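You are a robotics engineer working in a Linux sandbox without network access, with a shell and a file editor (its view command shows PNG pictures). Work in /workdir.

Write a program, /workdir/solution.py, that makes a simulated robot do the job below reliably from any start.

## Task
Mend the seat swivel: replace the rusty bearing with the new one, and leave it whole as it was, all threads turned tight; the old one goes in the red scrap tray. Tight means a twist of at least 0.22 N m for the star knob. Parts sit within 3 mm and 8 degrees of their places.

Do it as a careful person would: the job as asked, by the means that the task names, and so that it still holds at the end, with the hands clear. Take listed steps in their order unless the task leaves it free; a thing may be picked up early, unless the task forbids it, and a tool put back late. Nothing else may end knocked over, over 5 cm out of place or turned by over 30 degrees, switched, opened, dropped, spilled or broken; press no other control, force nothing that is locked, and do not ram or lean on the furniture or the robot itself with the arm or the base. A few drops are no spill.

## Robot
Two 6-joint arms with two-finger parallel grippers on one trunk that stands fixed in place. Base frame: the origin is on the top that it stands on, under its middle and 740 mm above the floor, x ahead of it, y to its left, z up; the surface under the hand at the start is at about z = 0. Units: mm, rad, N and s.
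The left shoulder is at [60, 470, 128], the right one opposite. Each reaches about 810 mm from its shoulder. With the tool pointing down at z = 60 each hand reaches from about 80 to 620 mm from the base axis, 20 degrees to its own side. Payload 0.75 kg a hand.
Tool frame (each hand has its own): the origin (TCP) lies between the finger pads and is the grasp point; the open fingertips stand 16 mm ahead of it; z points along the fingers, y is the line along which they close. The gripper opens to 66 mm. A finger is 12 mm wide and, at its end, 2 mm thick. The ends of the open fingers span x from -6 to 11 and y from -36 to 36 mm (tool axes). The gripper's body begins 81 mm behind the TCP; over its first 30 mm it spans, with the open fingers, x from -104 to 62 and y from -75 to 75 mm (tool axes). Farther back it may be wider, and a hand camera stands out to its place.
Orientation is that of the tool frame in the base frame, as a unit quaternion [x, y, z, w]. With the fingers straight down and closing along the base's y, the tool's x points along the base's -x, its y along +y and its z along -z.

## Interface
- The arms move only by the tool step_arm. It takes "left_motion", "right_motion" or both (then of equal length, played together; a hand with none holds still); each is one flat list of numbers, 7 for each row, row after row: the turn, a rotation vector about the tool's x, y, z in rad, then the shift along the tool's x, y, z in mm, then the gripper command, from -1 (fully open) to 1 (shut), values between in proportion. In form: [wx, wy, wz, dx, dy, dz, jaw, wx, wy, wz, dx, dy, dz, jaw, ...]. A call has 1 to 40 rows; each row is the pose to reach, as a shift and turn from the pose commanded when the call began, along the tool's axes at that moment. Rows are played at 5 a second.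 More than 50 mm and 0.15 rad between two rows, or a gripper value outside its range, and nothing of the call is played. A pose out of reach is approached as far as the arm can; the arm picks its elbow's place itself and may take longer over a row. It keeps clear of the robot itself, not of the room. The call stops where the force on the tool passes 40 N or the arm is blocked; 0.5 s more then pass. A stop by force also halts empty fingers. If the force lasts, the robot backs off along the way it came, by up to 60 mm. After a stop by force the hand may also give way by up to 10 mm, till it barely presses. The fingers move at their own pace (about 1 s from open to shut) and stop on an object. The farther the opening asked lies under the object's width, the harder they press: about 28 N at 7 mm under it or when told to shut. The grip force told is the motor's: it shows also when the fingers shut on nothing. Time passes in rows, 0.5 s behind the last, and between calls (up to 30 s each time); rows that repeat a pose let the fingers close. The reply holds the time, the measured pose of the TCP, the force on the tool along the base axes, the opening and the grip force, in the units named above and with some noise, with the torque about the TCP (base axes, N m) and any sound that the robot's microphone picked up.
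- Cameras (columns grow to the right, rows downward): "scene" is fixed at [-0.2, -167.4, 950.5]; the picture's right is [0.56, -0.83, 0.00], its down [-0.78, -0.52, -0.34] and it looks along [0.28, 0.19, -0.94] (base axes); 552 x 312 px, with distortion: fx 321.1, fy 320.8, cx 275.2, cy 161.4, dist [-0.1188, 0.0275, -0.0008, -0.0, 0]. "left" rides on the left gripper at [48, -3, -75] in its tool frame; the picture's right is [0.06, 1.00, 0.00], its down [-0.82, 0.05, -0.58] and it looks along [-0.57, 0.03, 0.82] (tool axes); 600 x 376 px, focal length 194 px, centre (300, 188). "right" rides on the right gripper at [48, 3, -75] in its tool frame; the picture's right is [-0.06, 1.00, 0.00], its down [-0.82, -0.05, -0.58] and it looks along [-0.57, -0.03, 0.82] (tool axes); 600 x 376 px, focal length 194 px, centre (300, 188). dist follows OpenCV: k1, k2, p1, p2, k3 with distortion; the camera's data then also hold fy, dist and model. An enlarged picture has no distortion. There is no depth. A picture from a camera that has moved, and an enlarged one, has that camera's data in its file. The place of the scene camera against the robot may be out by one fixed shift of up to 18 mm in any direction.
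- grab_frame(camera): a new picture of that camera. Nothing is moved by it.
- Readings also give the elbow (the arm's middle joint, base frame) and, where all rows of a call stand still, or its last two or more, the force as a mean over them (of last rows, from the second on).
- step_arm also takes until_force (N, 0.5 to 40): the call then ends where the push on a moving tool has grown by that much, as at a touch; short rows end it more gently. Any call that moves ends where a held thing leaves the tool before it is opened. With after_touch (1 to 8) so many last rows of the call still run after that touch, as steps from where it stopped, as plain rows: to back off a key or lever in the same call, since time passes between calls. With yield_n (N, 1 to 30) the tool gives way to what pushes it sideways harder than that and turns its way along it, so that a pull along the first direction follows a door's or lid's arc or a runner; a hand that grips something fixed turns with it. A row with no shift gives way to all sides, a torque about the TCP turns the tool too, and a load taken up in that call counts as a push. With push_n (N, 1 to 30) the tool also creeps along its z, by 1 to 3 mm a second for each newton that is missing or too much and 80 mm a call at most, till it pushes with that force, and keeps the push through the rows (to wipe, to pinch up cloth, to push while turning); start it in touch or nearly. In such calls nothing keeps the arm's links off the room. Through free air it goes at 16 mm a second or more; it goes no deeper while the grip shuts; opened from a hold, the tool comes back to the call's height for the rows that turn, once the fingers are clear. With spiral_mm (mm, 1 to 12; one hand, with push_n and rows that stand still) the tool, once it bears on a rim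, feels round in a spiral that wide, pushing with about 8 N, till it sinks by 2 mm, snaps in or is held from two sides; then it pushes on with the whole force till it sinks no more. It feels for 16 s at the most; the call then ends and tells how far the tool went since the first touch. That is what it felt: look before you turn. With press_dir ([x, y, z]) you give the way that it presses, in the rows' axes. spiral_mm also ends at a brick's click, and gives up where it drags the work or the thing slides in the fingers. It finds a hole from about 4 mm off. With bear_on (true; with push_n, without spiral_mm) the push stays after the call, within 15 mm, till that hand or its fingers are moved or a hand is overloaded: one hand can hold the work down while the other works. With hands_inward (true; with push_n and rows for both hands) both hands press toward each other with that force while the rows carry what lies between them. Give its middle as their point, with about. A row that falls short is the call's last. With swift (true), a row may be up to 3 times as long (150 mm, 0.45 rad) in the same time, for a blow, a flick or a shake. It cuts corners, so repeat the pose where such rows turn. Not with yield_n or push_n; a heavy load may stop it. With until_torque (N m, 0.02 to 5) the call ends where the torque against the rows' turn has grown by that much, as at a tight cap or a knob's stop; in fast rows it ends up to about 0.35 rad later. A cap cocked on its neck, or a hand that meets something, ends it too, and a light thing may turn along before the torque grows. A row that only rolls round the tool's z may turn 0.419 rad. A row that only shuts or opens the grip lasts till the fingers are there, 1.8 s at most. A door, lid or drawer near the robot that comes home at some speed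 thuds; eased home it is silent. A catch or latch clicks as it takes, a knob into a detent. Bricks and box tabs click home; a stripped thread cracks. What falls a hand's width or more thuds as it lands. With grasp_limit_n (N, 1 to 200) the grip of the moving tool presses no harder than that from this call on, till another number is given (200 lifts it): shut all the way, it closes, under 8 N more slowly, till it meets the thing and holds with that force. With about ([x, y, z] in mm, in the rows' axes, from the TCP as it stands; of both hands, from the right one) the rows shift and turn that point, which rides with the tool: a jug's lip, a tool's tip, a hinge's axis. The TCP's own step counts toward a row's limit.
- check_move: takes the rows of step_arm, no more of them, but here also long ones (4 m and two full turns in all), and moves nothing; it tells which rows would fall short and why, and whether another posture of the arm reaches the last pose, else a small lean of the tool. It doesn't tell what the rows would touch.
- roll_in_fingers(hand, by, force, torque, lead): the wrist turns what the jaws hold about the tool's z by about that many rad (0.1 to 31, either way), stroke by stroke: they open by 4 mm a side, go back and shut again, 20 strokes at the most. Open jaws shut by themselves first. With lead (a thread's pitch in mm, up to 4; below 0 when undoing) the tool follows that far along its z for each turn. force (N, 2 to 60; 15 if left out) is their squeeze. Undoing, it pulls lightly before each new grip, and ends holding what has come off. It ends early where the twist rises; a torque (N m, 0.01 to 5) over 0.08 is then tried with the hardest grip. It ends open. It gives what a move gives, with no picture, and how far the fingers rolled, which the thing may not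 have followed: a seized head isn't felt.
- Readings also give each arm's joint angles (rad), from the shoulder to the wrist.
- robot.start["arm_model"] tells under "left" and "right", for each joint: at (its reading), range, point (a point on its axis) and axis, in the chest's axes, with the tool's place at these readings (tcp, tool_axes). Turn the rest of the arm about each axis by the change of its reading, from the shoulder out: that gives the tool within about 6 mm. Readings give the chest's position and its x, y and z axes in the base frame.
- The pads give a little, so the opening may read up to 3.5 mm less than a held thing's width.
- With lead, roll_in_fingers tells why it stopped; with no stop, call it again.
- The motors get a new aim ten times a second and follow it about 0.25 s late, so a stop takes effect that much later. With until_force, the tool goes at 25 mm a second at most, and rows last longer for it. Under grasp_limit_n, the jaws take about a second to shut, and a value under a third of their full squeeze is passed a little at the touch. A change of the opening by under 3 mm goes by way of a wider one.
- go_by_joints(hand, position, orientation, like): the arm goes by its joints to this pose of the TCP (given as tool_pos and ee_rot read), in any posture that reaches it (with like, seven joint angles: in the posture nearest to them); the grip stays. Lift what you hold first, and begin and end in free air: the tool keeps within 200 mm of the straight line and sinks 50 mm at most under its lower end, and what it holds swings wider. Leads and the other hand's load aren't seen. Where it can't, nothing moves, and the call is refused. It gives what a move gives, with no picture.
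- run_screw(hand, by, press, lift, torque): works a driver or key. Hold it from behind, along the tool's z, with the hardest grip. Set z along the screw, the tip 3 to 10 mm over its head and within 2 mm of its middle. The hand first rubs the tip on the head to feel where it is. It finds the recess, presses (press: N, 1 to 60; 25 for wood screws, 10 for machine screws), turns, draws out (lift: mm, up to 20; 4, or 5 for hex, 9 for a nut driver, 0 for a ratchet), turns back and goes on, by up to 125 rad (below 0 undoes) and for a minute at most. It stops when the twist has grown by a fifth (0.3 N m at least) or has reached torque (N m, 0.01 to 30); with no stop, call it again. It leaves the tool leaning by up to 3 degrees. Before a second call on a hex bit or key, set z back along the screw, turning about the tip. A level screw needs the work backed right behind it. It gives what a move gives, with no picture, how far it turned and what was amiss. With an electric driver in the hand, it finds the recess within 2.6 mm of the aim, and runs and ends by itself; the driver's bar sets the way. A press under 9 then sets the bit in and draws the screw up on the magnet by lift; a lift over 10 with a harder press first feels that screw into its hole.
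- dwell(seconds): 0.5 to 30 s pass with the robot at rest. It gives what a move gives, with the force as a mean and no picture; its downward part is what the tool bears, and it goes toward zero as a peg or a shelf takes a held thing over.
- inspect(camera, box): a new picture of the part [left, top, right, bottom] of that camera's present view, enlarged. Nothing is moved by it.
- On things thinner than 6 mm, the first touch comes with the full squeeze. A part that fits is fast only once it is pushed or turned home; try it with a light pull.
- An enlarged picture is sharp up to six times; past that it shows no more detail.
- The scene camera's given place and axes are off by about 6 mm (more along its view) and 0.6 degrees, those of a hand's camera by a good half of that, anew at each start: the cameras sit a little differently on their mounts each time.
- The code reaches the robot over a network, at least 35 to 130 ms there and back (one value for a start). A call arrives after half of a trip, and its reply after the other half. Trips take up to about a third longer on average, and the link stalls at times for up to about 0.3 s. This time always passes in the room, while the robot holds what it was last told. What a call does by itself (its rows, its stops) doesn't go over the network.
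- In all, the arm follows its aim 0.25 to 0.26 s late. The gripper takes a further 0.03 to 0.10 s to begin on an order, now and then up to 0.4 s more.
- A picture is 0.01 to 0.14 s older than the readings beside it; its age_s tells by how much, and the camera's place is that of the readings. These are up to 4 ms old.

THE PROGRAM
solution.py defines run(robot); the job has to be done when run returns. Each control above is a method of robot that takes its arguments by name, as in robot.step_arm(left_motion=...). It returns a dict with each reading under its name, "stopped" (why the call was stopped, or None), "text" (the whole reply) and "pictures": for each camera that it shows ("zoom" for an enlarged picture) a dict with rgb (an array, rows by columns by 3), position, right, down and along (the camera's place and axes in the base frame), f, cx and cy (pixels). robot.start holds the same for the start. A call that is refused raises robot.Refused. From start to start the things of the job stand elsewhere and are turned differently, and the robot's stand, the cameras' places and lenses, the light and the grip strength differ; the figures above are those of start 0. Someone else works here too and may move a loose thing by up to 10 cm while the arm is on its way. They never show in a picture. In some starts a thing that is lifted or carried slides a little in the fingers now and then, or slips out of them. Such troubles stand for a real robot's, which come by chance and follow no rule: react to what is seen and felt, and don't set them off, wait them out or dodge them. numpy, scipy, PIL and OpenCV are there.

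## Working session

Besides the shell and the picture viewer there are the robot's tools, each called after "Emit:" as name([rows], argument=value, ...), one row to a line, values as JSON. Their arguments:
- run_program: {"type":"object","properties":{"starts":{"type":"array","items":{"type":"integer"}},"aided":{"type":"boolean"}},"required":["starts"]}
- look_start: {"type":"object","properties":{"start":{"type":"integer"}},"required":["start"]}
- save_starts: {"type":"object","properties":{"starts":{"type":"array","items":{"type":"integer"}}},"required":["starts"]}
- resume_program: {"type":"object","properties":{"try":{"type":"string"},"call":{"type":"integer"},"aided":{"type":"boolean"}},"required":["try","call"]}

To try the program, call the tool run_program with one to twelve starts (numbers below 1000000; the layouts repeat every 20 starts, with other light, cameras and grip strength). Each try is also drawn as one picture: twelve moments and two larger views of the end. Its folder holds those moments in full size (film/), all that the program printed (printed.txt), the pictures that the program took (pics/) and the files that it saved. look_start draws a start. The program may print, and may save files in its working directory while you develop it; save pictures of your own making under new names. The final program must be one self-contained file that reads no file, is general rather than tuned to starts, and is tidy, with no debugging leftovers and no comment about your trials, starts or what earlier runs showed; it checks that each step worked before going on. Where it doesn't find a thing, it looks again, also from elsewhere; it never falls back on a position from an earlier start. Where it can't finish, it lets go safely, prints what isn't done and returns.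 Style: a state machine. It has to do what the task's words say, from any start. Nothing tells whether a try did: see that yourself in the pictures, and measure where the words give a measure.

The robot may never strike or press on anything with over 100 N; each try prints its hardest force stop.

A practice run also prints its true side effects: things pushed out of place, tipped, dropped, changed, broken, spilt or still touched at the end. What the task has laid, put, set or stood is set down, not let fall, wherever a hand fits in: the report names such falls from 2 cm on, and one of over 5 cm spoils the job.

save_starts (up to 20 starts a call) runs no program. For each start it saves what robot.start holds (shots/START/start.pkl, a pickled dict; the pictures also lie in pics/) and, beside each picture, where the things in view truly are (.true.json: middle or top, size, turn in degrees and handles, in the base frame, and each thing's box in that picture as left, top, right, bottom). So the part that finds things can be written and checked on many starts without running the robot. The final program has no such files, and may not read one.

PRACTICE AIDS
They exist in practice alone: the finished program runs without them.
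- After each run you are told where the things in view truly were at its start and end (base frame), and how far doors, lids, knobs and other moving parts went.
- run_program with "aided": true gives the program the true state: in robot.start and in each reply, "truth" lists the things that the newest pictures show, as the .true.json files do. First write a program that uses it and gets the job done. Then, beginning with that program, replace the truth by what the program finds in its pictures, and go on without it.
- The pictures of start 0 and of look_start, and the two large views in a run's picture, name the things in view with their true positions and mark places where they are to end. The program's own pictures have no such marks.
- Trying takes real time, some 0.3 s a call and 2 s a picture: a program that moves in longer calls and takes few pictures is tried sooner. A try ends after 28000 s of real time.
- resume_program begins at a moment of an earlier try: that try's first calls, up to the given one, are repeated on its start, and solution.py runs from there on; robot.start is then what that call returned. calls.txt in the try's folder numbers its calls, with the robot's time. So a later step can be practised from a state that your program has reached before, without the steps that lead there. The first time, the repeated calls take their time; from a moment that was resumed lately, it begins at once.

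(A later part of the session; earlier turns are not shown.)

```bash
cd /workdir; cat src/f_job.py | head -520
```

```text
# ---------------------------------------------------------------- the job

SAG = 22.0
ROLL = 2.8
PITCH = 1.25
TIGHT = 0.34
STEEP = 0.6
SLANT = 0.08
PATIENCE = 500
SETBACK = 20
LOOKOUTS = ((250, 170), (200, 20), (340, 260), (150, 200))


def apart(frame, other):
    return np.linalg.norm(frame[:2, 3] - other[:2, 3])


def turned(frame, other):
    return np.linalg.norm(difference(frame, other)[:3])


def grip_pose(arm, part, frame, turn, lean):
    """The tool's pose for pinching a part that lies at `frame`; it slants as the part does."""
    tool = arm.pointing(frame[:3, 3] + part.pinch * UP, turn, lean, (2.5 if lean else 0.0, 0.0, 10.0))
    return frame @ inv(level(frame)) @ tool


def open_for(part):
    return min(part.width + (27.0 if part.width > 35 else 14.0), 66.0)


class Job:
    """The state machine. Each state is a method that does one step, checks it and returns the next state."""

    def __init__(self, robot):
        self.arms = [Arm(robot, side) for side in ("left", "right")]
        self.old = make_bearing("rusty bearing", ((0.38, 0.9), (0.3, 0.9)))
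        self.new = make_bearing("new bearing", ((-0.2, 0.17), (-0.2, 0.25)))
        self.spider, self.collar, self.knob, self.tray = make_spider(), make_collar(), make_knob(), make_tray()
        self.stack = [self.old, self.spider, self.collar, self.knob]
        self.wanted = [self.new] + self.stack[1:]
        self.stand = self.spider_yaw = None
        self.scrapped = self.tight = self.askew = self.reviewed = False
        self.arm = self.part = self.grip = self.held = self.bound = self.goal = None
        self.patience, self.fumbles, self.strokes = PATIENCE, 0, 0
        self.blocked, self.vantages = [], list(LOOKOUTS)

    # ---- what is where

    def seat(self, part, yaw=0.0):
        return self.stand @ pose(rot_z(yaw), (0.0, 0.0, part.seat))

    def on_table(self):
        return [thing for thing in self.wanted + [self.old, self.tray] if thing.frame is not None and thing not in self.stack]

    def obstacles(self, but):
        things = [apply(thing.frame, thing.points) for thing in self.on_table() + self.stack if thing is not but]
        return np.concatenate(things + [apply(self.stand, STAND_POINTS), CLEAR_AREA + self.stand[:3, 3], TRUNK])

    def grounded(self, frame):
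        """The pose of a loose part that lies about here: on the table, on the stand or on an arm of the spider."""
        across = np.abs(apply(inv(self.stand), frame[:3, 3])[:2])
        ground = FOOT[:, 2].max() if across.max() < 45 else PLATE[:, 2].max() if (across < [60, 75]).all() else 0.0
        return lifted(level(frame), (ARM_TOP if frame[2, 3] > 60 else ground) - frame[2, 3])

    def left_to_do(self):
        return (["the rusty bearing is not in the scrap tray"] * (not self.scrapped)
                + [f"the {part.name} is not on the post" for part in self.wanted if part not in self.stack]
                + ["the star knob is not tight"] * (not self.tight)
                + ["the swivel has not been seen to be whole"] * (not self.reviewed))

    # ---- looking

    def glimpse(self, arm):
        """A first sight of the stand, from high up: its fit, and its place and turn by the arm's readings."""
        for (x, y), proof in zip(self.vantages, (0.9, 0.85, 0.75, 0.7)):
            arm.go(arm.pointing(np.array([x, arm.sign * max(y, 200.0), 290.0])))
            if arm.calibrate(proof):
                picture = arm.look()
                fit = find_stand(picture)
                show('find stand', picture, fit)  # dev
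                if fit.found:
                    seen = picture.camera @ fit.frame
                    upright = rot_z(yaw_of(seen)) @ seen[:3, :3].T
                    return fit, arm.read[:3, 3] + upright @ (seen - arm.read)[:3, 3], yaw_of(seen)
        raise Trouble("the stand is not to be seen")

    def sight(self, arm, proof=0.75):
        """Correct the arm's readings by a picture of the stand; False if it doesn't show where it was.
        A surprising picture is believed only after the arm has had time to come to rest."""
        bodies = [apply(inv(self.stand) @ part.frame, body) for part in self.stack for body in part.bodies]
        for rested in (False, True):
            if rested:
                arm.note(arm.robot.dwell(seconds=3.0))
            fit = match_stand(arm.look(apply(self.stand, np.r_[PLATE, STUD]), 16), self.stand, bodies, proof)
            if fit is None:
                continue
            surprise = np.linalg.norm((self.stand @ inv(fit.frame) @ inv(arm.mount) - arm.tool)[:3, 3])
            if surprise > 3 * arm.error.doubt(arm.joints, arm.load) + 3.0:
                say('SURPRISE', surprise, arm.error.doubt(arm.joints, arm.load))  # dev
                if not rested:
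                    continue
                self.jog_stand(surprise)
            arm.learn(fit, self.stand)
            return True
        return False

    def regain_stand(self, arm, proof=0.75):
        """Bring the camera over the stand and sight it; if it isn't there, search for it anew."""
        for x, y in LOOKOUTS:
            out = unit((self.stand[:3, 3] - arm.chain.shoulder) * [1, 1, 0])
            self.travel(arm, arm.pointing(self.stand[:3, 3] - 45 * out + 185 * UP, lean=0.1))
            if self.sight(arm, proof):
                return
            self.travel(arm, arm.pointing(np.array([x, arm.sign * y, 260.0]), lean=0.14))
            picture = arm.look()
            fit = find_stand(picture)
            if fit.found:
                seen, yaw = picture.camera @ fit.frame, yaw_of(self.stand)
                moved = pose(rot_z(yaw + wrap(yaw_of(seen) - yaw, np.pi)), seen[:3, 3] * [1, 1, 0])
                for part in self.stack:
                    part.frame = moved @ inv(self.stand) @ part.frame
                self.stand = moved
                self.jog_stand(8.0)
            proof = min(proof, 0.6)
        raise Trouble("the stand is not to be seen")

    def jog_stand(self, distance):
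        """Allow for the stand having slid by about that much."""
        for arm in self.arms:
            arm.error.epoch += distance ** 2

    def look_at(self, arm, thing, guess, reach):
        steps = reach * np.r_[np.eye(3), -np.eye(3)]
        return arm.look(np.concatenate([apply(guess, thing.points) + step for step in steps]), 4)

    def check(self, arm, part, guess, reach, turn=0.12):
        """Look closely for a part on the post near the guessed pose, and note where it is."""
        above = self.stack[self.stack.index(part) + 1:] if part in self.stack else []
        hiding = [apply(other.frame, body) for other in above for body in other.bodies]
        if part is not self.knob:
            hiding += [apply(self.stand, STUD)] + [apply(self.stand, SHANK_END)] * (part is not self.collar)
        fit = match(self.look_at(arm, part, guess, reach), part, guess, reach, turn, hidden_by=hiding)
        if fit is not None:
            part.frame = level(fit.frame)
        return fit is not None

    def guesses(self, arm, thing):
        """Where a loose thing may be: where it last was, or where the whole picture shows its like.
        A part that has fallen may also lie on an arm of the spider, or lean on something."""
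        if thing.frame is not None:
            yield thing.frame
        picture, forms, tried = arm.look(), thing.forms(), []
        grounds = [(0.0, np.inf)] + [(ARM_TOP, self.spider.radius)] * (thing.fallen and self.spider in self.stack)
        for (ground, farthest), form in product(grounds, forms):
            for guess in candidates(picture, form, ground, 2 if form.tip else 3):
                if 25 < apart(guess, self.stand) < farthest and all(apart(guess, other) > 10 for other in tried):
                    tried.append(guess)
                    yield self.grounded(guess)
        if thing.fallen and thing is not self.knob:
            for guess in candidates(picture, forms[0], 20.0, 2, 0.1):
                fit = match_leaning(picture, forms[0], guess)
                if fit is not None:
                    yield fit.frame

    def sightings(self, arm, thing):
        """Look closely at each guess, for each way that the thing may lie: how sure it is, its tip and pose, and the picture.
        Less of a fallen part need show where it has been seen before, as what it fell against may hide some."""
        for guess in self.guesses(arm, thing):
            picture, slanted = self.look_at(arm, thing, guess, 14), slant_of(guess) > SLANT
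            for form in thing.forms():
                credit = 0.12 * (thing.fallen and guess is thing.frame and form.tip == thing.tip)
                form.proof -= credit
                if form.tip:
                    turn = thing.forms()[0].period if form.tip == np.pi else form.period
                    fit = match(picture, form, self.grounded(guess), 12, turn / 2, 0.06, depth=2.0)
                else:
                    turn = form.period / 2 if thing.fallen and not slanted or thing is self.knob else 0.2
                    fit = match(picture, form, guess, 12, turn, 0.15 if slanted else 0.015)
                if fit is None:
                    continue
                height, sure = abs((fit.frame - self.grounded(fit.frame))[2, 3]), fit.share + credit * (apart(fit.frame, guess) < 5)
                if slanted and not form.tip and slant_of(fit.frame) > SLANT:
                    yield sure - 0.03, 0.0, fit.frame, picture
                elif not form.tip or height < 5 + arm.error.doubt(arm.joints, arm.load):
                    yield sure - 0.01 * height, form.tip, level(fit.frame), picture

    def spot(self, arm, thing):
        """Look for a loose thing from where the arm is, and note the surest sighting; False if there is none."""
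        seen = []
        for sighting in self.sightings(arm, thing):
            seen.append(sighting)
            if not thing.fallen or sighting[0] > 0.88:
                break
        if not seen:
            return False
        _, tip, frame, picture = max(seen, key=lambda sighting: sighting[0])
        if thing is self.tray:
            middle = picture.project(apply(inv(picture.camera), frame[:3, 3]))
            thing.move_to(pose(frame[:3, :3], on_plane(picture, middle, 0.0)))
        else:
            thing.lie(tip).move_to(frame)
        if thing is self.old:
            self.scrapped = amid(picture, thing, self.tray)
        say('spotted', thing.name, 'tip', round(tip, 2), frame[:3, 3], 'slant', round(slant_of(frame), 2), 'scrapped', self.scrapped)  # dev
        return True

    def seek(self, thing):
        """Look for a thing on the table, from more and more places."""
        if any(self.spot(arm, thing) for arm in self.arms):
            return
        nearer = thing.frame is not None and thing.frame[1, 3] < 0
        for x, y in LOOKOUTS:
            for arm in self.arms[::-1] if nearer else self.arms:
                self.travel(arm, arm.pointing(np.array([x, arm.sign * y, 200.0]), lean=0.14))
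                if self.spot(arm, thing):
                    return
        raise Trouble(f"the {thing.name} is not to be seen")

    def hold(self, frame):
        """Note that the part in the fingers is at this pose."""
        self.held = inv(self.arm.tool) @ frame
        self.arm.carried = [apply(self.held, body) for body in self.part.bodies]

    def check_load(self):
        """See how the part lies in the fingers; it may have slid, or swung about the pads."""
        arm, part = self.arm, self.part
        if not self.gripping():
            raise Trouble(f"the {part.name} is no longer in the fingers")
        picture = arm.look(apply(arm.tool @ self.held, part.points), 30, load=False)
        for pivot, reach in [(0.0, 5), (0.0, 14)] + [(way * angle, 8) for angle in (0.2, 0.4, 0.6) for way in (1, -1)]:
            guess = arm.tool @ PADS @ pose(rot([0.0, pivot, 0.0])) @ inv(PADS) @ self.held
            fit = match(picture, part, guess, reach, 0.025 * reach, 0.017 * reach)
            if fit is not None:
                return self.hold(fit.frame)
        raise Trouble(f"the {part.name} has shifted in the fingers")

    def well_held(self):
        """Whether the part still lies in the fingers much as it was gripped. The knob must turn on the wrist's axis."""
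        moved = self.grip @ self.held
        slide, tilt = np.linalg.norm(moved[:2, 3] + self.part.pinch * moved[:2, 2]), np.linalg.norm(moved[:2, 2])
        say('held', self.part.name, 'slide', round(slide, 1), 'z', round(moved[2, 3], 1), 'tilt', round(tilt, 3))  # dev
        if self.part is self.knob:
            return slide < 3.0 and tilt < 0.07 and -8.0 < moved[2, 3]
        return slide < 7.0 and tilt < 0.2 and self.part.pinch - self.part.height - 3.0 < moved[2, 3]

    def gripping(self):
        return -5.0 < self.arm.opening - self.part.width < 3.0

    # ---- moving about

    def clear_height(self, arm):
        """The TCP's height at which the hand and its load pass over the stand."""
        things = self.stack + [thing for thing in self.on_table() if self.held is None or thing is not self.part]
        top = max([POST_TOP] + [apply(thing.frame, thing.points)[:, 2].max() for thing in things])
        return top + (15.0 if arm.carried else 11.0) + arm.hang()

    def travel(self, arm, target):
        """Go up, across and down to the target, with the other arm out of the way."""
        for other in self.arms:
            if other is not arm and not other.parked:
                self.park(other)
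        self.cross(arm, target)

    def cross(self, arm, target):
        """A wide turn of the wrist goes by way of its middle, so that it never runs into its end."""
        line = np.linspace(arm.tool[:2, 3], target[:2, 3], 20)
        near = np.linalg.norm(line - self.stand[:2, 3], axis=1).min() < 160
        height = self.clear_height(arm) if near else 60.0 + arm.hang()
        if apart(arm.tool, target) > 12 or turned(arm.tool, target) > 0.7:
            arm.rise(height)
            if abs(arm.rolled) > 1.5 and lean_of(arm.tool) < 0.4:
                arm.roll(-arm.rolled)
                arm.rise(height)
            if turned(arm.tool, target) > 2.0:
                arm.go(arm.pointing(arm.tool[:3, 3] + SAG * UP))
            arm.go(lifted(target, max(height + SAG - target[2, 3], 0.0)))
        arm.glide(arm.toward(target), 16.0)

    def park(self, arm):
        self.cross(arm, arm.pointing(np.array([255.0, arm.sign * 320.0, 235.0])))
        arm.parked = True

    def let_go(self):
        arm, part = self.arm, self.part
        part.frame = level(arm.tool @ self.held)
        arm.set_jaw(open_for(part))
        self.held, arm.carried, arm.load = None, [], 0.0

    # ---- planning

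    def moves(self):
        """What is to be done next, from what is on the post: pairs of a part and where it is bound, the best first.
        A part that has fallen onto the stand is cleared away first; one that can't go straight on is put down anew."""
        if self.askew or self.stack != self.wanted[:len(self.stack)]:
            part, bound = self.stack[-1], "tray" if self.stack[-1] is self.old else "table"
        elif not self.scrapped:
            part, bound = self.old, "tray"
        elif self.stack != self.wanted:
            part, bound = self.wanted[len(self.stack)], "post"
        elif not self.tight:
            part, bound = self.knob, "post"
        else:
            return []
        astray = [(other, "table") for other in self.wanted if other is not part and other not in self.stack
                  and (apart(other.frame, self.stand) < 110 or slant_of(other.frame) > SLANT)]
        return astray + [(part, "upright" if part.tip else bound), (part, "table")]

    def strain(self, arm, tool, obstacles):
        """How awkward a pose is for the arm; infinite if it is short of reach or of room, or too much for the wrist."""
        out, turn, lean = apart(tool, self.stand), arm.turn_of(tool), lean_of(tool)
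        slack = min(arm.slack(tool), arm.slack(lifted(tool, (POST_TOP + 32 if out < 160 else 90) - tool[2, 3])))
        room = hand_room(apply(inv(tool), obstacles), open_for(self.part)) if out > 20 else np.inf
        cramped = 220 - np.linalg.norm(arm.chain.wrist(tool)[:2])
        in_line = abs(unit(tool[:2, 2]) @ unit(tool[:2, 3] - arm.chain.shoulder[:2])) > 0.6
        if slack < -8 or room < -2 or cramped > 45 or abs(turn) > 2.3 or lean > (STEEP if in_line else 0.92):
            return np.inf
        return 4 * abs(turn) + 30 * abs(tool[2, 1]) + 0.8 * max(45 - slack, 0) + 3 * max(14 - room, 0) + 0.5 * max(cramped, 0)

    def free_spots(self, arm, part, taken):
        """Places on the table, away from the points taken, where a part can wait; the handiest first."""
        spots = np.array([(x, y) for x in range(int(part.radius) + 70, 341, 20) for y in range(-340, 341, 20)], float)
        gaps = cKDTree(taken[:, :2]).query(spots)[0] - part.radius
        slack = np.array([arm.chain.slack(pose(DOWN, (*spot, 40.0))) for spot in spots])
        out, way, reach = (np.linalg.norm(spots - place[:2], axis=1)
                           for place in (self.stand[:3, 3], part.frame[:3, 3], arm.chain.shoulder))
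        cost = 0.6 * out + 0.4 * way + 0.4 * reach + 6 * np.maximum(45 - gaps, 0) + 3 * np.maximum(185 - out, 0)
        chosen = []
        for k in np.argsort(cost):
            if gaps[k] > 12 and slack[k] > 10 and reach[k] > 230 and all(np.abs(spots[k] - other[:2]).max() > 30 for other in chosen):
                chosen.append(np.r_[spots[k], 0.0])
        return chosen[:16]

    def places(self, arm):
        """Where the part may go, the best first. A small part that is put by leaves room for the spider."""
        if self.bound == "post":
            return [self.seat(self.part)[:3, 3]]
        if self.bound == "tray":
            return [np.r_[self.tray.frame[:2, 3], TRAY_FLOOR]]
        taken = np.concatenate([self.obstacles(self.part)] + self.blocked)
        if self.old in self.stack and self.spider in self.stack and self.part is not self.spider:
            for spot in self.free_spots(arm, self.spider, taken)[:1]:
                taken = np.concatenate([taken] + [spot + ring(share * self.spider.radius, 0) for share in (0.3, 0.65, 1)])
        return self.free_spots(arm, self.part, taken)

    def righting_strain(self, arm, frame, obstacles):
        """How awkward it would be to pick the tipped part up from this pose and swing it on the spot."""
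        part, turn = self.part, yaw_of(frame) - arm.heading(frame[:3, 3])
        tools = [grip_pose(arm, part, frame, turn + np.pi * (lean > 0), lean) for lean in part.leans[-2:]]
        swing = frame @ inv(part.righting) @ inv(frame)
        return min(min(self.strain(arm, tool, obstacles), 120) + min(self.strain(arm, swing @ tool, obstacles), 60)
                   for tool in tools)

    def aim(self, arm, tool, held, places):
        """The least strain with which the part, held like this, gets from the tool's pose to one of the places,
        and its pose there. The wrist swings best sideways, so a steeply leaning hand is kept across the arm."""
        part = self.part
        obstacles = self.obstacles(part)
        if self.bound == "post" and part is self.spider:
            goals = [(20.0 * (k > 0), self.seat(part, self.spider_yaw + k * np.pi / 2)) for k in range(4)]
        else:
            steep, across = max(lean_of(tool), lean_of(inv(held))) > STEEP, np.copysign(np.pi / 2, arm.turn_of(tool))
            turns = [across] if steep else [0.0, -0.5, 0.5, -1.0, 1.0] + [across] * bool(part.tip)
            yaw = yaw_of(inv(held)) + np.pi
            goals = [(2.0 * rank, pose(rot_z(arm.heading(place) + turn - yaw), place))
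                     for rank, place in enumerate(places) for turn in turns]
            if part.tip and self.bound == "table":
                goals = [(cost + 0.4 * self.righting_strain(arm, goal, obstacles), goal) for cost, goal in goals]
        return min(((cost + self.strain(arm, goal @ inv(held), obstacles), goal) for cost, goal in goals),
                   key=lambda option: option[0], default=(np.inf, None))

    def plan(self):
        """Choose the arm and its grip for the part, to suit both where it is and where it is bound."""
        part, options = self.part, []
        obstacles = self.obstacles(part)
        carried = part.frame @ part.righting if self.bound == "upright" else part.frame
        for arm in self.arms:
            places, turns, step = self.places(arm), span(1.5, 0.5), min(part.period, np.pi)
            if step:
                turns = wrap(yaw_of(part.frame) - arm.heading(part.frame[:3, 3]), step) + step * span(1, 1)
            for lean, turn in product(part.leans + (0.0, -0.2, -0.4) * int(slant_of(part.frame) > SLANT), turns):
                tool = grip_pose(arm, part, part.frame, turn, lean)
                strain = 20 * abs(lean) + self.strain(arm, tool, obstacles) - 0.02 * arm.slack(tool)
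                if strain < np.inf:
                    strain += 20 * abs(lean) * (not part.tip) + 2 * (arm is not self.arm)
                    strain += self.aim(arm, tool, inv(tool) @ carried, places if part.tip else places[:2])[0]
                    options.append((strain, arm, inv(part.frame) @ tool))
        strain, self.arm, self.grip = min(options, key=lambda option: option[0], default=(np.inf, self.arm, None))
        say('plan', part.name, self.bound, 'strain', round(strain, 1), self.arm and self.arm.side, self.grip is not None and (round(lean_of(self.grip), 2), round(self.arm.turn_of(part.frame @ self.grip), 2)))  # dev
        return strain < np.inf

    # ---- states

    def survey(self):
        """Find the stand with both hand cameras; it is the mark that all places are reckoned from."""
        fits, places, yaws = zip(*[self.glimpse(arm) for arm in self.arms])
        gap = wrap(yaws[1] - yaws[0], np.pi)
        if abs(gap) > 0.25 or np.linalg.norm((places[1] - places[0])[:2]) > 60:
            self.vantages.append(self.vantages.pop(0))
            raise Trouble("the cameras disagree about the stand")
        self.stand = pose(rot_z(yaws[0] + gap / 2), np.mean(places, 0) * [1, 1, 0])
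        for arm, fit, yaw in zip(self.arms, fits, yaws):
            arm.learn(fit, self.stand @ pose(rot_z(np.pi * round(wrap(yaw - yaw_of(self.stand)) / np.pi))), 1.0)
        for part in self.stack:
            part.frame = self.seat(part)
        say('stand', self.stand[:3, 3], np.degrees(yaw_of(self.stand)))  # dev
        return self.study

    def study(self):
        """Let each arm that can reach the stand sight it from near by, and see how the spider is turned."""
        slacks = {arm: arm.slack(pose(DOWN, self.stand[:3, 3] + 150 * UP)) for arm in self.arms}
        for arm in sorted(self.arms, key=slacks.get):
            if slacks[arm] > -70:
                self.arm = arm
                self.regain_stand(arm, 0.6)
        if self.arm is None or not self.check(self.arm, self.spider, self.seat(self.spider), 8, np.pi / 4):
            raise Trouble("the spider is not to be seen")
        self.spider_yaw = yaw_of(inv(self.stand) @ self.spider.frame)
        self.spider.frame = self.seat(self.spider, self.spider_yaw)
        self.sight(self.arm)
        return self.find_things

    def find_things(self):
        """Find the tray and the new bearing."""
        self.seek(self.tray)
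        self.seek(self.new)
        return self.choose

    def choose(self):
        """Take up the most pressing move that a hand can make."""
        if self.patience < 0:
            return self.finish
        if self.spider_yaw is None:
            return self.study
        if self.new.frame is None:
            return self.find_things
        moves = self.moves()
        for self.part, self.bound in moves:
            if self.plan():
                return self.approach
        if moves:
            raise Trouble(f"no hand can get at the {self.part.name}")
        return self.review

    def approach(self):
        """Bring the open hand over the part in two steps, looking at it after each."""
        arm, part = self.arm, self.part
        arm.set_jaw(open_for(part))
        mounted = part in self.stack
        tool = part.frame @ self.grip
        for gap in (max(self.clear_height(arm) - tool[2, 3], 30.0) if mounted else 75.0 - 25 * lean_of(tool), 20.0):
            expected, tip = part.frame, part.tip
            self.travel(arm, lifted(expected @ self.grip, gap))
            if mounted:
                if not self.sight(arm) or not self.check(arm, part, expected, 5, part.period / 2):
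                    raise Trouble(f"the {part.name} is not to be seen on the post")
                if part is self.knob:
                    return self.wind
            else:
                if not self.spot(arm, part):
                    self.seek(part)
                    return self.choose
                if apart(part.frame, expected) > 25 or turned(part.frame, expected) > 0.3 or part.tip != tip:
                    return self.choose
        return self.grasp

    def grasp(self):
        """Come down on the part and shut the fingers."""
        arm, part = self.arm, self.part
        arm.settle(part.frame @ self.grip, 0.8, 1.3)
        arm.set_jaw(0.0)
        say('shut', part.name, arm.opening, (inv(arm.tool) @ part.frame @ self.grip)[:3, 3])  # dev
        if not self.gripping():
            raise Trouble(f"the fingers have missed the {part.name}")
        self.hold(part.frame)
        if part in self.stack:
            self.jog_stand(0.5)
            if part is self.knob:
                return self.screw if self.bound == "post" else self.unscrew
        return self.lift

    def wind(self):
        """Turn the open hand back to where a stroke begins, with the fingers square to the knob's lobes."""
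        arm, knob = self.arm, self.knob
        self.strokes += 1
        if self.strokes > 16:
            raise Trouble("the star knob turns without end")
        way = 1 if self.bound == "post" else -1
        roll = -way * ROLL - arm.rolled
        arm.roll(roll + way * (way * (yaw_of(arm.tool) + np.pi - roll - yaw_of(knob.frame)) % knob.period))
        if not self.sight(arm) or not any(self.check(arm, knob, knob.frame, 4, turn) for turn in (0.2, knob.period / 2)):
            raise Trouble("the star knob is not to be seen on the post")
        heading = yaw_of(arm.tool) + np.pi
        heading += wrap(yaw_of(knob.frame) - heading, knob.period)
        self.grip = inv(knob.frame) @ grip_pose(arm, knob, knob.frame, heading - arm.heading(knob.frame[:3, 3]), 0.0)
        say('knob', (inv(self.stand) @ knob.frame)[:3, 3], np.degrees(yaw_of(knob.frame)))  # dev
        return self.grasp

    def comes_off(self):
        """Pull at the held knob, a little harder than the joints' friction; True if it rises."""
        arm = self.arm
        command, z = arm.command, arm.tool[2, 3]
        for _ in range(5):
            before = arm.tool[2, 3]
            arm.glide(lifted(arm.command, 2.5))
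            say('  pull', round(arm.tool[2, 3] - z, 1), round(arm.push, 1))  # dev
            if arm.push < (-18 if arm.tool[2, 3] < before + 0.6 else -24):
                break
            if arm.tool[2, 3] > z + 3:
                return True
        arm.glide(command, 5.0)
        return False

    def unscrew(self):
        """One stroke anticlockwise."""
        arm = self.arm
        self.tight = False
        if self.strokes == 1:
```

```bash
cd /workdir; sed -n '520,760p' src/f_job.py
```

```text
        if self.strokes == 1:
            arm.roll(-0.24, 0.06)
        angle = -ROLL - arm.rolled
        arm.roll(angle, sink=PITCH * angle / (2 * np.pi))
        if self.knob.frame[2, 3] > THREAD_START - 2.5 and self.comes_off():
            return self.lift
        self.let_go()
        return self.wind

    def lift(self):
        """Lift the part straight off the post or the table."""
        arm, part = self.arm, self.part
        mounted = part in self.stack
        if mounted:
            self.stack.remove(part)
        self.askew, self.strokes, self.fumbles, arm.load = False, 0, 0, part.load
        arm.rise(self.clear_height(arm) if mounted else arm.tool[2, 3] + 25)
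        self.check_load()
        if mounted and not self.sight(arm, 0.6):
            raise Trouble("the stand is not where it was")
        if self.bound == "upright":
            arm.rise(arm.tool[2, 3] + 30)
            self.held, self.bound = self.held @ part.righting, "table"
            part.lie(part.next_tip)
        return self.carry

    def carry(self):
        """Take the part over to where it is bound."""
        arm, part = self.arm, self.part
        if self.fumbles > 2 or self.patience < 0 or self.bound == "post" and not self.well_held():
            self.bound = "table"
        strain, self.goal = self.aim(arm, arm.tool, self.held, self.places(arm))
        say('aim', part.name, self.bound, round(strain, 1), self.goal is not None and self.goal[:3, 3])  # dev
        if strain == np.inf:
            if self.bound == "table":
                self.blocked.clear()
                raise Trouble(f"there is no room for the {part.name}")
            self.bound = "table"
            return self.carry
        gap = POST_TOP + 14 - part.seat if self.bound == "post" else 90.0
        self.travel(arm, lifted(self.goal, gap) @ inv(self.held))
        if self.fumbles <= 2:
            self.check_load()
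        if self.bound == "post":
            return self.line_up
        if self.bound == "tray":
            if not self.spot(arm, self.tray):
                self.seek(self.tray)
                return self.carry
            if apart(self.tray.frame, self.goal) > 10:
                return self.carry
        return self.lay

    def lay(self):
        """Set the part down on the table or in the tray, and see that it lies there."""
        arm, part = self.arm, self.part
        tool = self.goal @ inv(self.held)
        tool = lifted(tool, max(self.goal[2, 3] - apply(tool, HAND_CORNERS)[:, 2].min(), 0.0))
        z = tool[2, 3]
        arm.glide(arm.toward(lifted(tool, 20.0)), 12.0)
        arm.lower(tool, [z + 7, z], z - 20)
        if self.fumbles <= 2 and arm.tool[2, 3] > z + 5:
            self.check_load()
            if arm.tool[2, 3] - arm.hang() > self.goal[2, 3] + (16 if self.bound == "tray" else 12):
                raise Trouble(f"the {part.name} does not get down")
        arm.ease()
        self.let_go()
        arm.rise(arm.tool[2, 3] + 50)
        if not self.spot(arm, part):
            raise Trouble(f"the {part.name} does not lie where it was put")
        return self.choose

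    def line_up(self):
        """Bring the part's bore exactly over the post."""
        arm, part = self.arm, self.part
        if part is self.knob:
            arm.roll(-ROLL - arm.rolled)
            self.goal = pose(rot_z(yaw_of(arm.tool @ self.held)), self.goal[:3, 3])
        for _ in range(4):
            if not self.sight(arm):
                raise Trouble("the stand is not where it was")
            above = lifted(self.goal, POST_TOP + 5 - part.seat) @ inv(self.held)
            if apart(above, arm.tool) < 0.8 and abs((above - arm.tool)[2, 3]) < 3:
                break
            arm.settle(above, 0.5, 2.0)
            self.check_load()
        return self.insert if part is not self.knob or self.well_held() else self.carry

    def insert(self):
        """Lower the part down the post to its seat, or the knob onto the start of the thread."""
        arm, part = self.arm, self.part
        line = self.goal @ inv(self.held)
        entry = line[2, 3] + part.entry - part.seat
        rest = THREAD_START if part is self.knob else part.seat
        depth = line[2, 3] + rest - part.seat
        self.jog_stand(0.5)
        arm.lower(line, [entry, depth], depth - 7, entry - 2)
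        if abs(arm.tool[2, 3] - depth) > 1.2:
            self.check_load()
        part.frame = level(arm.tool @ self.held)
        say('inserted', part.name, 'over rest', round(part.frame[2, 3] - rest, 1), (arm.tool - line)[:2, 3])  # dev
        if not self.gripping() or part.frame[2, 3] > rest + 1.8:
            raise Trouble(f"the {part.name} does not go down the post")
        self.stack.append(part)
        if part is self.knob:
            return self.screw
        arm.ease()
        self.let_go()
        arm.rise(arm.tool[2, 3] + 25)
        if not self.sight(arm) or not self.check(arm, part, self.goal, 4) or abs(part.frame[2, 3] - part.seat) > 2.5:
            raise Trouble(f"the {part.name} does not sit in its place")
        say('seated', part.name, (inv(self.stand) @ part.frame)[:3, 3], np.degrees(yaw_of(inv(self.stand) @ part.frame)))  # dev
        return self.choose

    def screw(self):
        """One stroke clockwise, slowly near the end; near the start a pull tells whether the thread has caught."""
        arm, knob = self.arm, self.knob
        z = knob.frame[2, 3]
        starting, ending = z > THREAD_START - 1.0, z < knob.seat + 2.8
        if starting and self.strokes:
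            arm.glide(lifted(arm.command, -4.0))
        angle = ROLL - arm.rolled
        if arm.roll(angle, 0.07 if ending else 0.25, PITCH * angle / (2 * np.pi), until_torque=0.15):
            if ending:
                return self.tighten
            self.askew = True
            raise Trouble("the star knob jams")
        say('stroke', round(arm.tool[2, 3], 1), round(arm.push, 1), round(arm.twist, 2))  # dev
        if starting:
            arm.ease()
            if self.comes_off():
                self.stack.remove(knob)
                raise Trouble("the thread has not caught")
        self.let_go()
        return self.wind

    def tighten(self):
        """Turn on in small steps until the twist is well over what counts as tight."""
        arm = self.arm
        for _ in range(30):
            say('  tighten', round(arm.rolled, 3), round(arm.twist, 3), round(rotvec(inv(arm.read) @ arm.command)[2], 3))  # dev
            if arm.twist >= TIGHT or arm.rolled > ROLL + 0.1:
                break
            arm.roll(0.03)
        self.tight = arm.twist >= TIGHT
        self.let_go()
        return self.choose if self.tight else self.wind

    def review(self):
        """Look the finished swivel over."""
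        arm = self.arm
        arm.rise(self.clear_height(arm))
        self.regain_stand(arm)
        for part, turn in ((self.knob, self.knob.period / 2), (self.spider, 0.12)):
            if not self.check(arm, part, part.frame, 4, turn) or abs(part.frame[2, 3] - part.seat) > 2.5:
                raise Trouble(f"the {part.name} does not sit in its place")
            say('final', part.name, (inv(self.stand) @ part.frame)[:3, 3], np.degrees(yaw_of(inv(self.stand) @ part.frame)))  # dev
        self.reviewed = True
        return self.finish

    def finish(self):
        """Set down what may still be held, and take the hands away."""
        if self.held is not None:
            self.arm.lower(self.arm.tool, [0.0], 0.0)
            self.let_go()
        for arm in self.arms:
            if not arm.parked and self.stand is not None:
                self.park(arm)

    def recover(self):
        """After a setback: try again with what is still in the fingers, or else get the hand clear."""
        arm, part = self.arm, self.part
        if self.stand is None:
            return self.survey
        if part is None:
            return self.choose
        if self.held is not None and self.gripping() and part not in self.stack:
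            self.fumbles += 1
            if self.bound == "table" and self.goal is not None and apart(arm.tool, self.goal) < 30:
                self.blocked.append(apply(self.goal, part.points))
            arm.rise(self.clear_height(arm) if apart(arm.tool, self.stand) < 160 else 50 + arm.hang())
            return self.carry
        if self.held is not None:
            self.let_go()
        arm.set_jaw(open_for(part))
        arm.rise(self.clear_height(arm))
        return self.take_stock

    def take_stock(self):
        """See where the part last handled is now: on the table below the hand, on the post, or elsewhere."""
        arm, part = self.arm, self.part
        if part in self.stack:
            self.stack.remove(part)
        part.frame = lying = lifted(level(part.frame), -part.frame[2, 3])
        part.fallen = True
        if apart(lying, self.stand) < 60 or not self.spot(arm, part):
            self.regain_stand(arm, 0.6)
            part.lie(0.0)
            for z in np.arange(part.seat + 3, part.entry + 5, 9.0):
                guess = pose(lying[:3, :3], self.stand[:3, 3] + z * UP)
                if self.check(arm, part, guess, 6, part.period / 2) and apart(part.frame, self.stand) < 5:
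                    self.stack.append(part)
                    self.askew |= part is not self.knob and part.frame[2, 3] > part.seat + 2.5
                    return self.choose
            part.frame = lying
            self.seek(part)
        self.askew = False
        if part is self.old:
            self.spot(arm, self.tray)
        return self.choose

    def step(self, state, refusal):
        """Run one state and return the next. Patience wears with each state, and faster with each setback:
        when it is used up the job is wound up, and when that fails too it is left."""
        self.patience -= 1
        try:
            state = state()
        except (Trouble, refusal) as trouble:
            print(f"Setback: {trouble}")
            self.patience -= SETBACK
            state = self.recover
        if state is None or self.patience < -6 * SETBACK:
            return None
        return self.finish if self.patience < -3 * SETBACK else state


def run(robot):
    job = Job(robot)
    state = job.survey
    while state is not None:
        enter(job, state)  # dev
        state = job.step(state, robot.Refused)
    undone = job.left_to_do()
    print("Not done: " + "; ".join(undone) if undone else "The swivel is mended.")
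```

```bash
cd /workdir; cat src/a_geom.py src/c_models.py
```

```text
from copy import copy
from itertools import product

import cv2
import numpy as np
from scipy.linalg import block_diag
from scipy.spatial import cKDTree
from scipy.spatial.transform import Rotation

# ---------------------------------------------------------------- geometry

DOWN = np.diag([-1.0, 1.0, -1.0])
UP = np.array([0.0, 0.0, 1.0])


def rot(vector):
    return Rotation.from_rotvec(vector).as_matrix()


def rotvec(matrix):
    return Rotation.from_matrix(matrix[:3, :3]).as_rotvec()


def rot_z(angle):
    return rot([0.0, 0.0, angle])


def pose(rotation=None, place=(0.0, 0.0, 0.0)):
    out = np.eye(4)
    if rotation is not None:
        out[:3, :3] = rotation
    out[:3, 3] = place
    return out


def shift(x=0.0, y=0.0, z=0.0):
    return pose(None, (x, y, z))


def inv(frame):
    return pose(frame[:3, :3].T, -frame[:3, :3].T @ frame[:3, 3])


def apply(frame, points):
    return np.asarray(points, float) @ frame[:3, :3].T + frame[:3, 3]


def unit(vector):
    return vector / np.maximum(np.linalg.norm(vector, axis=-1, keepdims=True), 1e-9)


def wrap(angle, period=2 * np.pi):
    return (angle + period / 2) % period - period / 2


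def yaw_of(frame):
    return np.arctan2(frame[1, 0], frame[0, 0])


def slant_of(frame):
    return np.arccos(np.clip(frame[2, 2], -1.0, 1.0))


def level(frame):
    return pose(rot_z(yaw_of(frame)), frame[:3, 3])


def ring(radius, z, count=48, centre=(0.0, 0.0)):
    turn = np.arange(count) * 2 * np.pi / count
    return np.c_[centre[0] + radius * np.cos(turn), centre[1] + radius * np.sin(turn), np.full(count, float(z))]


def drum(radius, low, high):
    return np.r_[ring(radius, low), ring(radius, high)]


def block(xs, ys, zs, round_off=0.0):
    """Points whose convex hull is a box with rounded edges."""
    inset = np.array([round_off, -round_off])
    corners = np.array([[x, y, z] for x in xs + inset for y in ys + inset for z in zs + inset])
    if not round_off:
        return corners
    steps = (-1.0, -0.414, 0.0, 0.414, 1.0)
    ways = unit(np.array([[x, y, z] for x in steps for y in steps for z in steps if max(abs(x), abs(y), abs(z)) == 1]))
    middle = corners.mean(0)
    return np.concatenate([c + round_off * ways[(ways * (c - middle) >= 0).all(1)] for c in corners])


def star(points, count, first=0.0):
    return [points @ rot_z(first + 2 * np.pi * k / count).T for k in range(count)]


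# ---------------------------------------------------------------- shapes of the things (mm, origin under their axis)

GREENER = np.array([-0.7, 1.0, -0.3])
REDDER = np.array([1.0, -0.6, -0.4])
DARKER = np.full(3, -1 / 3)
SHANK_TOP = 101.0
POST_TOP = 121.0
THREAD_START = 117.7
ARM_TOP = 84.0
TRAY_FLOOR = 4.0

PLATE = block([-60, 60], [-75, 75], [1.8, 19.0], 2.6)
PLATE_TOP = block([-58, 58], [-73, 73], [18.9, 19.0])
FOOT = block([-44.9, 44.9], [-44.9, 44.9], [19.0, 25.0], 3.0)
PEDESTAL = drum(22.2, 25, 56)
RIBS = star(np.array([[x, y, z] for x, z in ((20, 25), (43, 25), (20, 50)) for y in (-3, 3)], float), 4)
BOLTS = star(np.r_[ring(5.8, 29, 6), ring(5.8, 25, 6)] + [34, 34, 0], 4)
SHANK = np.r_[drum(7.03, 56, SHANK_TOP - 1), ring(6.03, SHANK_TOP)]
SHANK_END = drum(7.03, SHANK_TOP - 3, SHANK_TOP)
STUD = np.r_[drum(3.95, SHANK_TOP, POST_TOP - 1.5), ring(3.05, POST_TOP)]
KNOB_UNDERSIDE = [ring(8.8, 0), ring(4.0, 0)]
TRUNK = np.r_[drum(52, 0, 70), ring(45, 140)]
PADS = shift(2.5, 0.0, 10.0)
HAND_CORNERS = np.array([[9.0, 0, 16], [-6, 0, 16], [63, 0, -68], [-104, 0, -81]])


def finger_bodies(opening):
    one = np.array([[8.9, 0, 16], [-0.8, 0, 16], [8.9, 2, 16], [-0.8, 2, 16],
                    [19.4, 5.7, -40], [-21.2, 5.7, -40], [19.4, 29.5, -40], [-21.2, 29.5, -40]]) + [0, opening / 2, 0]
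    return [one, one * [1, -1, 1]]


def finger_roots(opening):
    one = block([-24, 17], [6, 75], [-56, -22]) + [0, opening / 2, 0]
    return [one, one * [1, -1, 1]]


def finger_edges(opening):
    return [Edge(body, DARKER, 8, where=lambda points: points[:, 2] > -12) for body in finger_bodies(opening)]


def hand_room(points, opening):
    """About how far (mm) the nearest of some points, given in the tool's frame, keeps from the hand."""
    x, y, height = points[:, 0], np.abs(points[:, 1]), 16.0 - points[:, 2]
    fingers = np.max([-height, y - np.minimum(opening / 2 + 2 + 0.8 * height, 78), x - 9 - 0.25 * height,
                      -1 - 0.4 * height - x], axis=0)
    body = np.max([np.where(x > 20, 70, 92) - height, y - 78, x - 70, -108 - x], axis=0)
    return min(fingers.min(), body.min())


def skin(body):
    """Points all round a convex body, at its top and half way up."""
    corners = cv2.convexHull(body[:, :2].astype(np.float32))[:, 0]
    line = np.concatenate([np.linspace(a, b, int(np.linalg.norm(b - a) / 6) + 1, endpoint=False)
                           for a, b in zip(corners, np.roll(corners, -1, 0))])
    return np.concatenate([np.c_[line, np.full(len(line), z)] for z in (body[:, 2].max(), body[:, 2].mean())])


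STAND_POINTS = np.concatenate([skin(body) for body in [PLATE, FOOT, PEDESTAL, SHANK, STUD] + BOLTS])
CLEAR_AREA = skin(block([-600, 165], [-480, 395], [0, 85]))[::3]


class Thing:
    """A loose thing: its colour and shape, and its pose when it was last seen.

    `tints` bounds the logarithms of its red over green and of its green over blue. A picture must show the share
    `proof` of its outlines.
    """

    def __init__(self, name, tints, shape, proof=0.78):
        self.name, self.tints, self.proof = name, np.array(tints), proof
        self.frame, self.tip, self.fallen = None, 0.0, False
        self.take_shape(*shape)

    def take_shape(self, bodies, holes, edges, level, period):
        """`level` is the height of the outline that it is known by from above, and `period` the turn after which it
        looks the same (0 if it is round)."""
        self.bodies, self.holes, self.edges, self.level, self.period = bodies, holes, edges, level, period
        self.points = np.concatenate([skin(body) for body in bodies] + bodies)
        self.radius = np.linalg.norm(self.points[:, :2], axis=1).max()
        self.height = self.points[:, 2].max()

    def move_to(self, frame):
        """Note that it is at this pose; of the turns that look alike, at the one nearest to its last."""
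        turn = 0.0 if self.frame is None else yaw_of(inv(frame) @ self.frame)
        self.frame = frame @ pose(rot_z(turn - wrap(turn, self.period) if self.period else turn))

    def forms(self):
        """The thing in each way that it may lie."""
        return [self]

    def plan(self, yaw, cell):
        """Its shape from above, as a mask with rows along x."""
        half = int(self.radius / cell) + 4
        out = np.zeros((2 * half + 1, 2 * half + 1), np.uint8)
        for shapes, value in ((self.bodies, 255), (self.holes, 0)):
            for shape in shapes:
                corners = np.round(16 * ((shape @ rot_z(yaw).T)[:, 1::-1] / cell + half)).astype(np.int32)
                cv2.fillConvexPoly(out, cv2.convexHull(corners), value, cv2.LINE_AA, 4)
        return out.astype(np.float32)

    def has_colour(self, colours):
        colours = np.maximum(colours, 4.0)
        tint = np.log(colours[..., :2] / colours[..., 1:])
        return ((tint > self.tints[:, 0]) & (tint < self.tints[:, 1])).all(-1)


class Part(Thing):
    """A part of the swivel. It belongs on the post at the height `seat`, and is a close fit from the height `entry` down.

    The fingers pinch it `pinch` above its underside, where it is `width` wide, leaning by one of `leans` to gain
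    reach; `load` is about its weight (kg). Once it has fallen it may lie tipped by one of the angles in `falls`; it is
    then pinched at its point `waist`, and put down at the lesser angle that `falls` gives for it.
    """

    def __init__(self, name, tints, shape, seat, entry, pinch, width, load, leans=(0.14, 0.25, 0.36), falls=(), waist=None):
        super().__init__(name, tints, shape)
        self.seat, self.entry, self.pinch, self.width, self.load = seat, entry, pinch, width, load
        self.leans, self.falls, self.waist = leans, dict(falls), waist
        self.upright = shape, pinch, leans, self.proof
        self.next_tip, self.righting = 0.0, np.eye(4)

    def forms(self):
        return [copy(self).lie(tip) for tip in [0.0] + list(self.falls) * self.fallen]

    def placed(self, tip):
        """The upright part's pose when it lies tipped like this, with its waist over the origin."""
        turn, points = rot([0.0, tip, 0.0]), np.concatenate(self.upright[0][0])
        return pose(turn, (-(turn @ self.waist)[0] if tip else 0.0, 0.0, -(points @ turn[2]).min()))

    def lie(self, tip):
        """Take the shape and grip that it has when tipped like this, and work out the swing that rights it a step."""
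        shape, self.pinch, self.leans, self.proof = self.upright
        self.tip, self.next_tip = tip, self.falls.get(tip, 0.0)
        if tip:
            placed, swing = self.placed(tip), tip - self.next_tip
            bodies = [apply(placed, body) for body in shape[0]]
            rims = [Edge(apply(placed, rim), None, 4) for rim in KNOB_UNDERSIDE if tip == np.pi]
            shape = bodies, [], silhouette(bodies) + rims, 20.0, 2 * np.pi if shape[-1] else np.pi
            self.pinch, self.proof = max(apply(placed, self.waist)[2], 12.0), 0.7
            self.leans = 0.0, 0.2, -0.2, 0.4, -0.4, 0.555 * swing, -0.445 * swing
            self.righting = placed @ inv(self.placed(self.next_tip))
        self.take_shape(*shape)
        return self


def silhouette(bodies):
    return [Edge(body, None, 5, [other for other in bodies if other is not body]) for body in bodies]


def make_knob():
    """The star knob. After a fall it may lie on its hub and two lobes, on two lobes alone, or upside down."""
    quarter = np.linspace(0, np.pi / 2, 4)
    lobe = []
    for z, way in ((13.97, -1), (22.52, 1)):
        for slope in quarter:
            radius, height = 2.27 + 1.53 * np.cos(slope), z + way * 1.53 * np.sin(slope)
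            lobe += [[16.84 + radius * np.cos(turn), 1.19 + radius * np.sin(turn), height] for turn in quarter]
            lobe.append([0.0, 2.28 + radius, height])
    bodies = star(np.r_[lobe, np.multiply(lobe, [1, -1, 1])], 5, np.pi) + [drum(8.8, 0, 15)]
    return Part("star knob", ((-0.35, 0.15), (-0.4, 0.15)), (bodies, [], silhouette(bodies), 20.0, 2 * np.pi / 5),
                seat=109.5, entry=POST_TOP, pinch=13.0, width=39.5, load=0.05,
                leans=(0.0,), falls={0.96: 0.0, np.pi / 2: 0.96, np.pi: np.pi / 2}, waist=(-4.0, 0.0, 17.0))


def make_disc(name, tints, width, height, bore, **handling):
    """A disc with a bore. After a fall it may stand on its edge; put down at a slant, it settles flat."""
    body, hole = drum(width / 2, 0, height), ring(bore, height)
    edges = [Edge(ring(width / 2, height, 96), None, 4), Edge(hole, None, 4), Edge(body, None, 4, side=-1)]
    return Part(name, tints, ([body], [hole], edges, height, 0.0), width=width,
                falls={np.pi / 2: 0.85}, waist=(0.0, 0.0, height / 2), **handling)


def make_bearing(name, tints):
    return make_disc(name, tints, 52.0, 16.0, 7.6, seat=56.0, entry=SHANK_TOP, pinch=10.0, load=0.3)


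def make_collar():
    tints = ((-0.25, 0.6), (0.3, 3.0))
    return make_disc("brass collar", tints, 30.0, 9.0, 4.53, seat=SHANK_TOP, entry=POST_TOP, pinch=7.8, load=0.05)


def make_spider():
    hub, bore = drum(20, 0, 28), ring(7.57, 28)
    arms = star(block([10, 85], [-10.95, 10.95], [2, 11.93], 0.5), 4, np.pi / 4)
    holes = star(ring(3.57, 11.93, 24, (73, 0)), 4, np.pi / 4)
    edges = [Edge(ring(20, 28, 96), None, 3), Edge(bore, None, 3)] + [Edge(line, None, 4, [hub]) for line in arms + holes]
    return Part("spider", ((0.06, 0.5), (-0.15, 0.35)), ([hub] + arms, [bore] + holes, edges, 12.0, np.pi / 2),
                seat=72.0, entry=SHANK_TOP, pinch=20.0, width=40.0, load=0.4)


def make_tray():
    body = block([-65, 65], [-55, 55], [0, 30], 3.0)
    return Thing("scrap tray", ((0.5, 3.0), (-0.4, 0.36)), ([body], [], [Edge(body, REDDER, 12)], 25.0, np.pi), 0.66)


def stand_edges(on_post):
    """The outlines of the stand, less what the bodies on its post hide."""
    above = [PEDESTAL, SHANK, STUD] + RIBS + on_post
    top = max(body[:, 2].max() for body in on_post + [PEDESTAL])
    edges = [Edge(PLATE, GREENER, 5, above + BOLTS + [FOOT], pure=True),
             Edge(FOOT, -GREENER, 5, above + BOLTS, within=PLATE_TOP)]
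    edges += [Edge(bolt[:6], -DARKER, 6, above) for bolt in BOLTS]
    if top < SHANK_TOP - 10:
        edges.append(Edge(SHANK, None, 5, [STUD], where=lambda points: points[:, 2] > top + 5))
    if top < POST_TOP - 5:
        edges.append(Edge(STUD, None, 5, where=lambda points: points[:, 2] > max(top, SHANK_TOP) + 4))
    return edges
```

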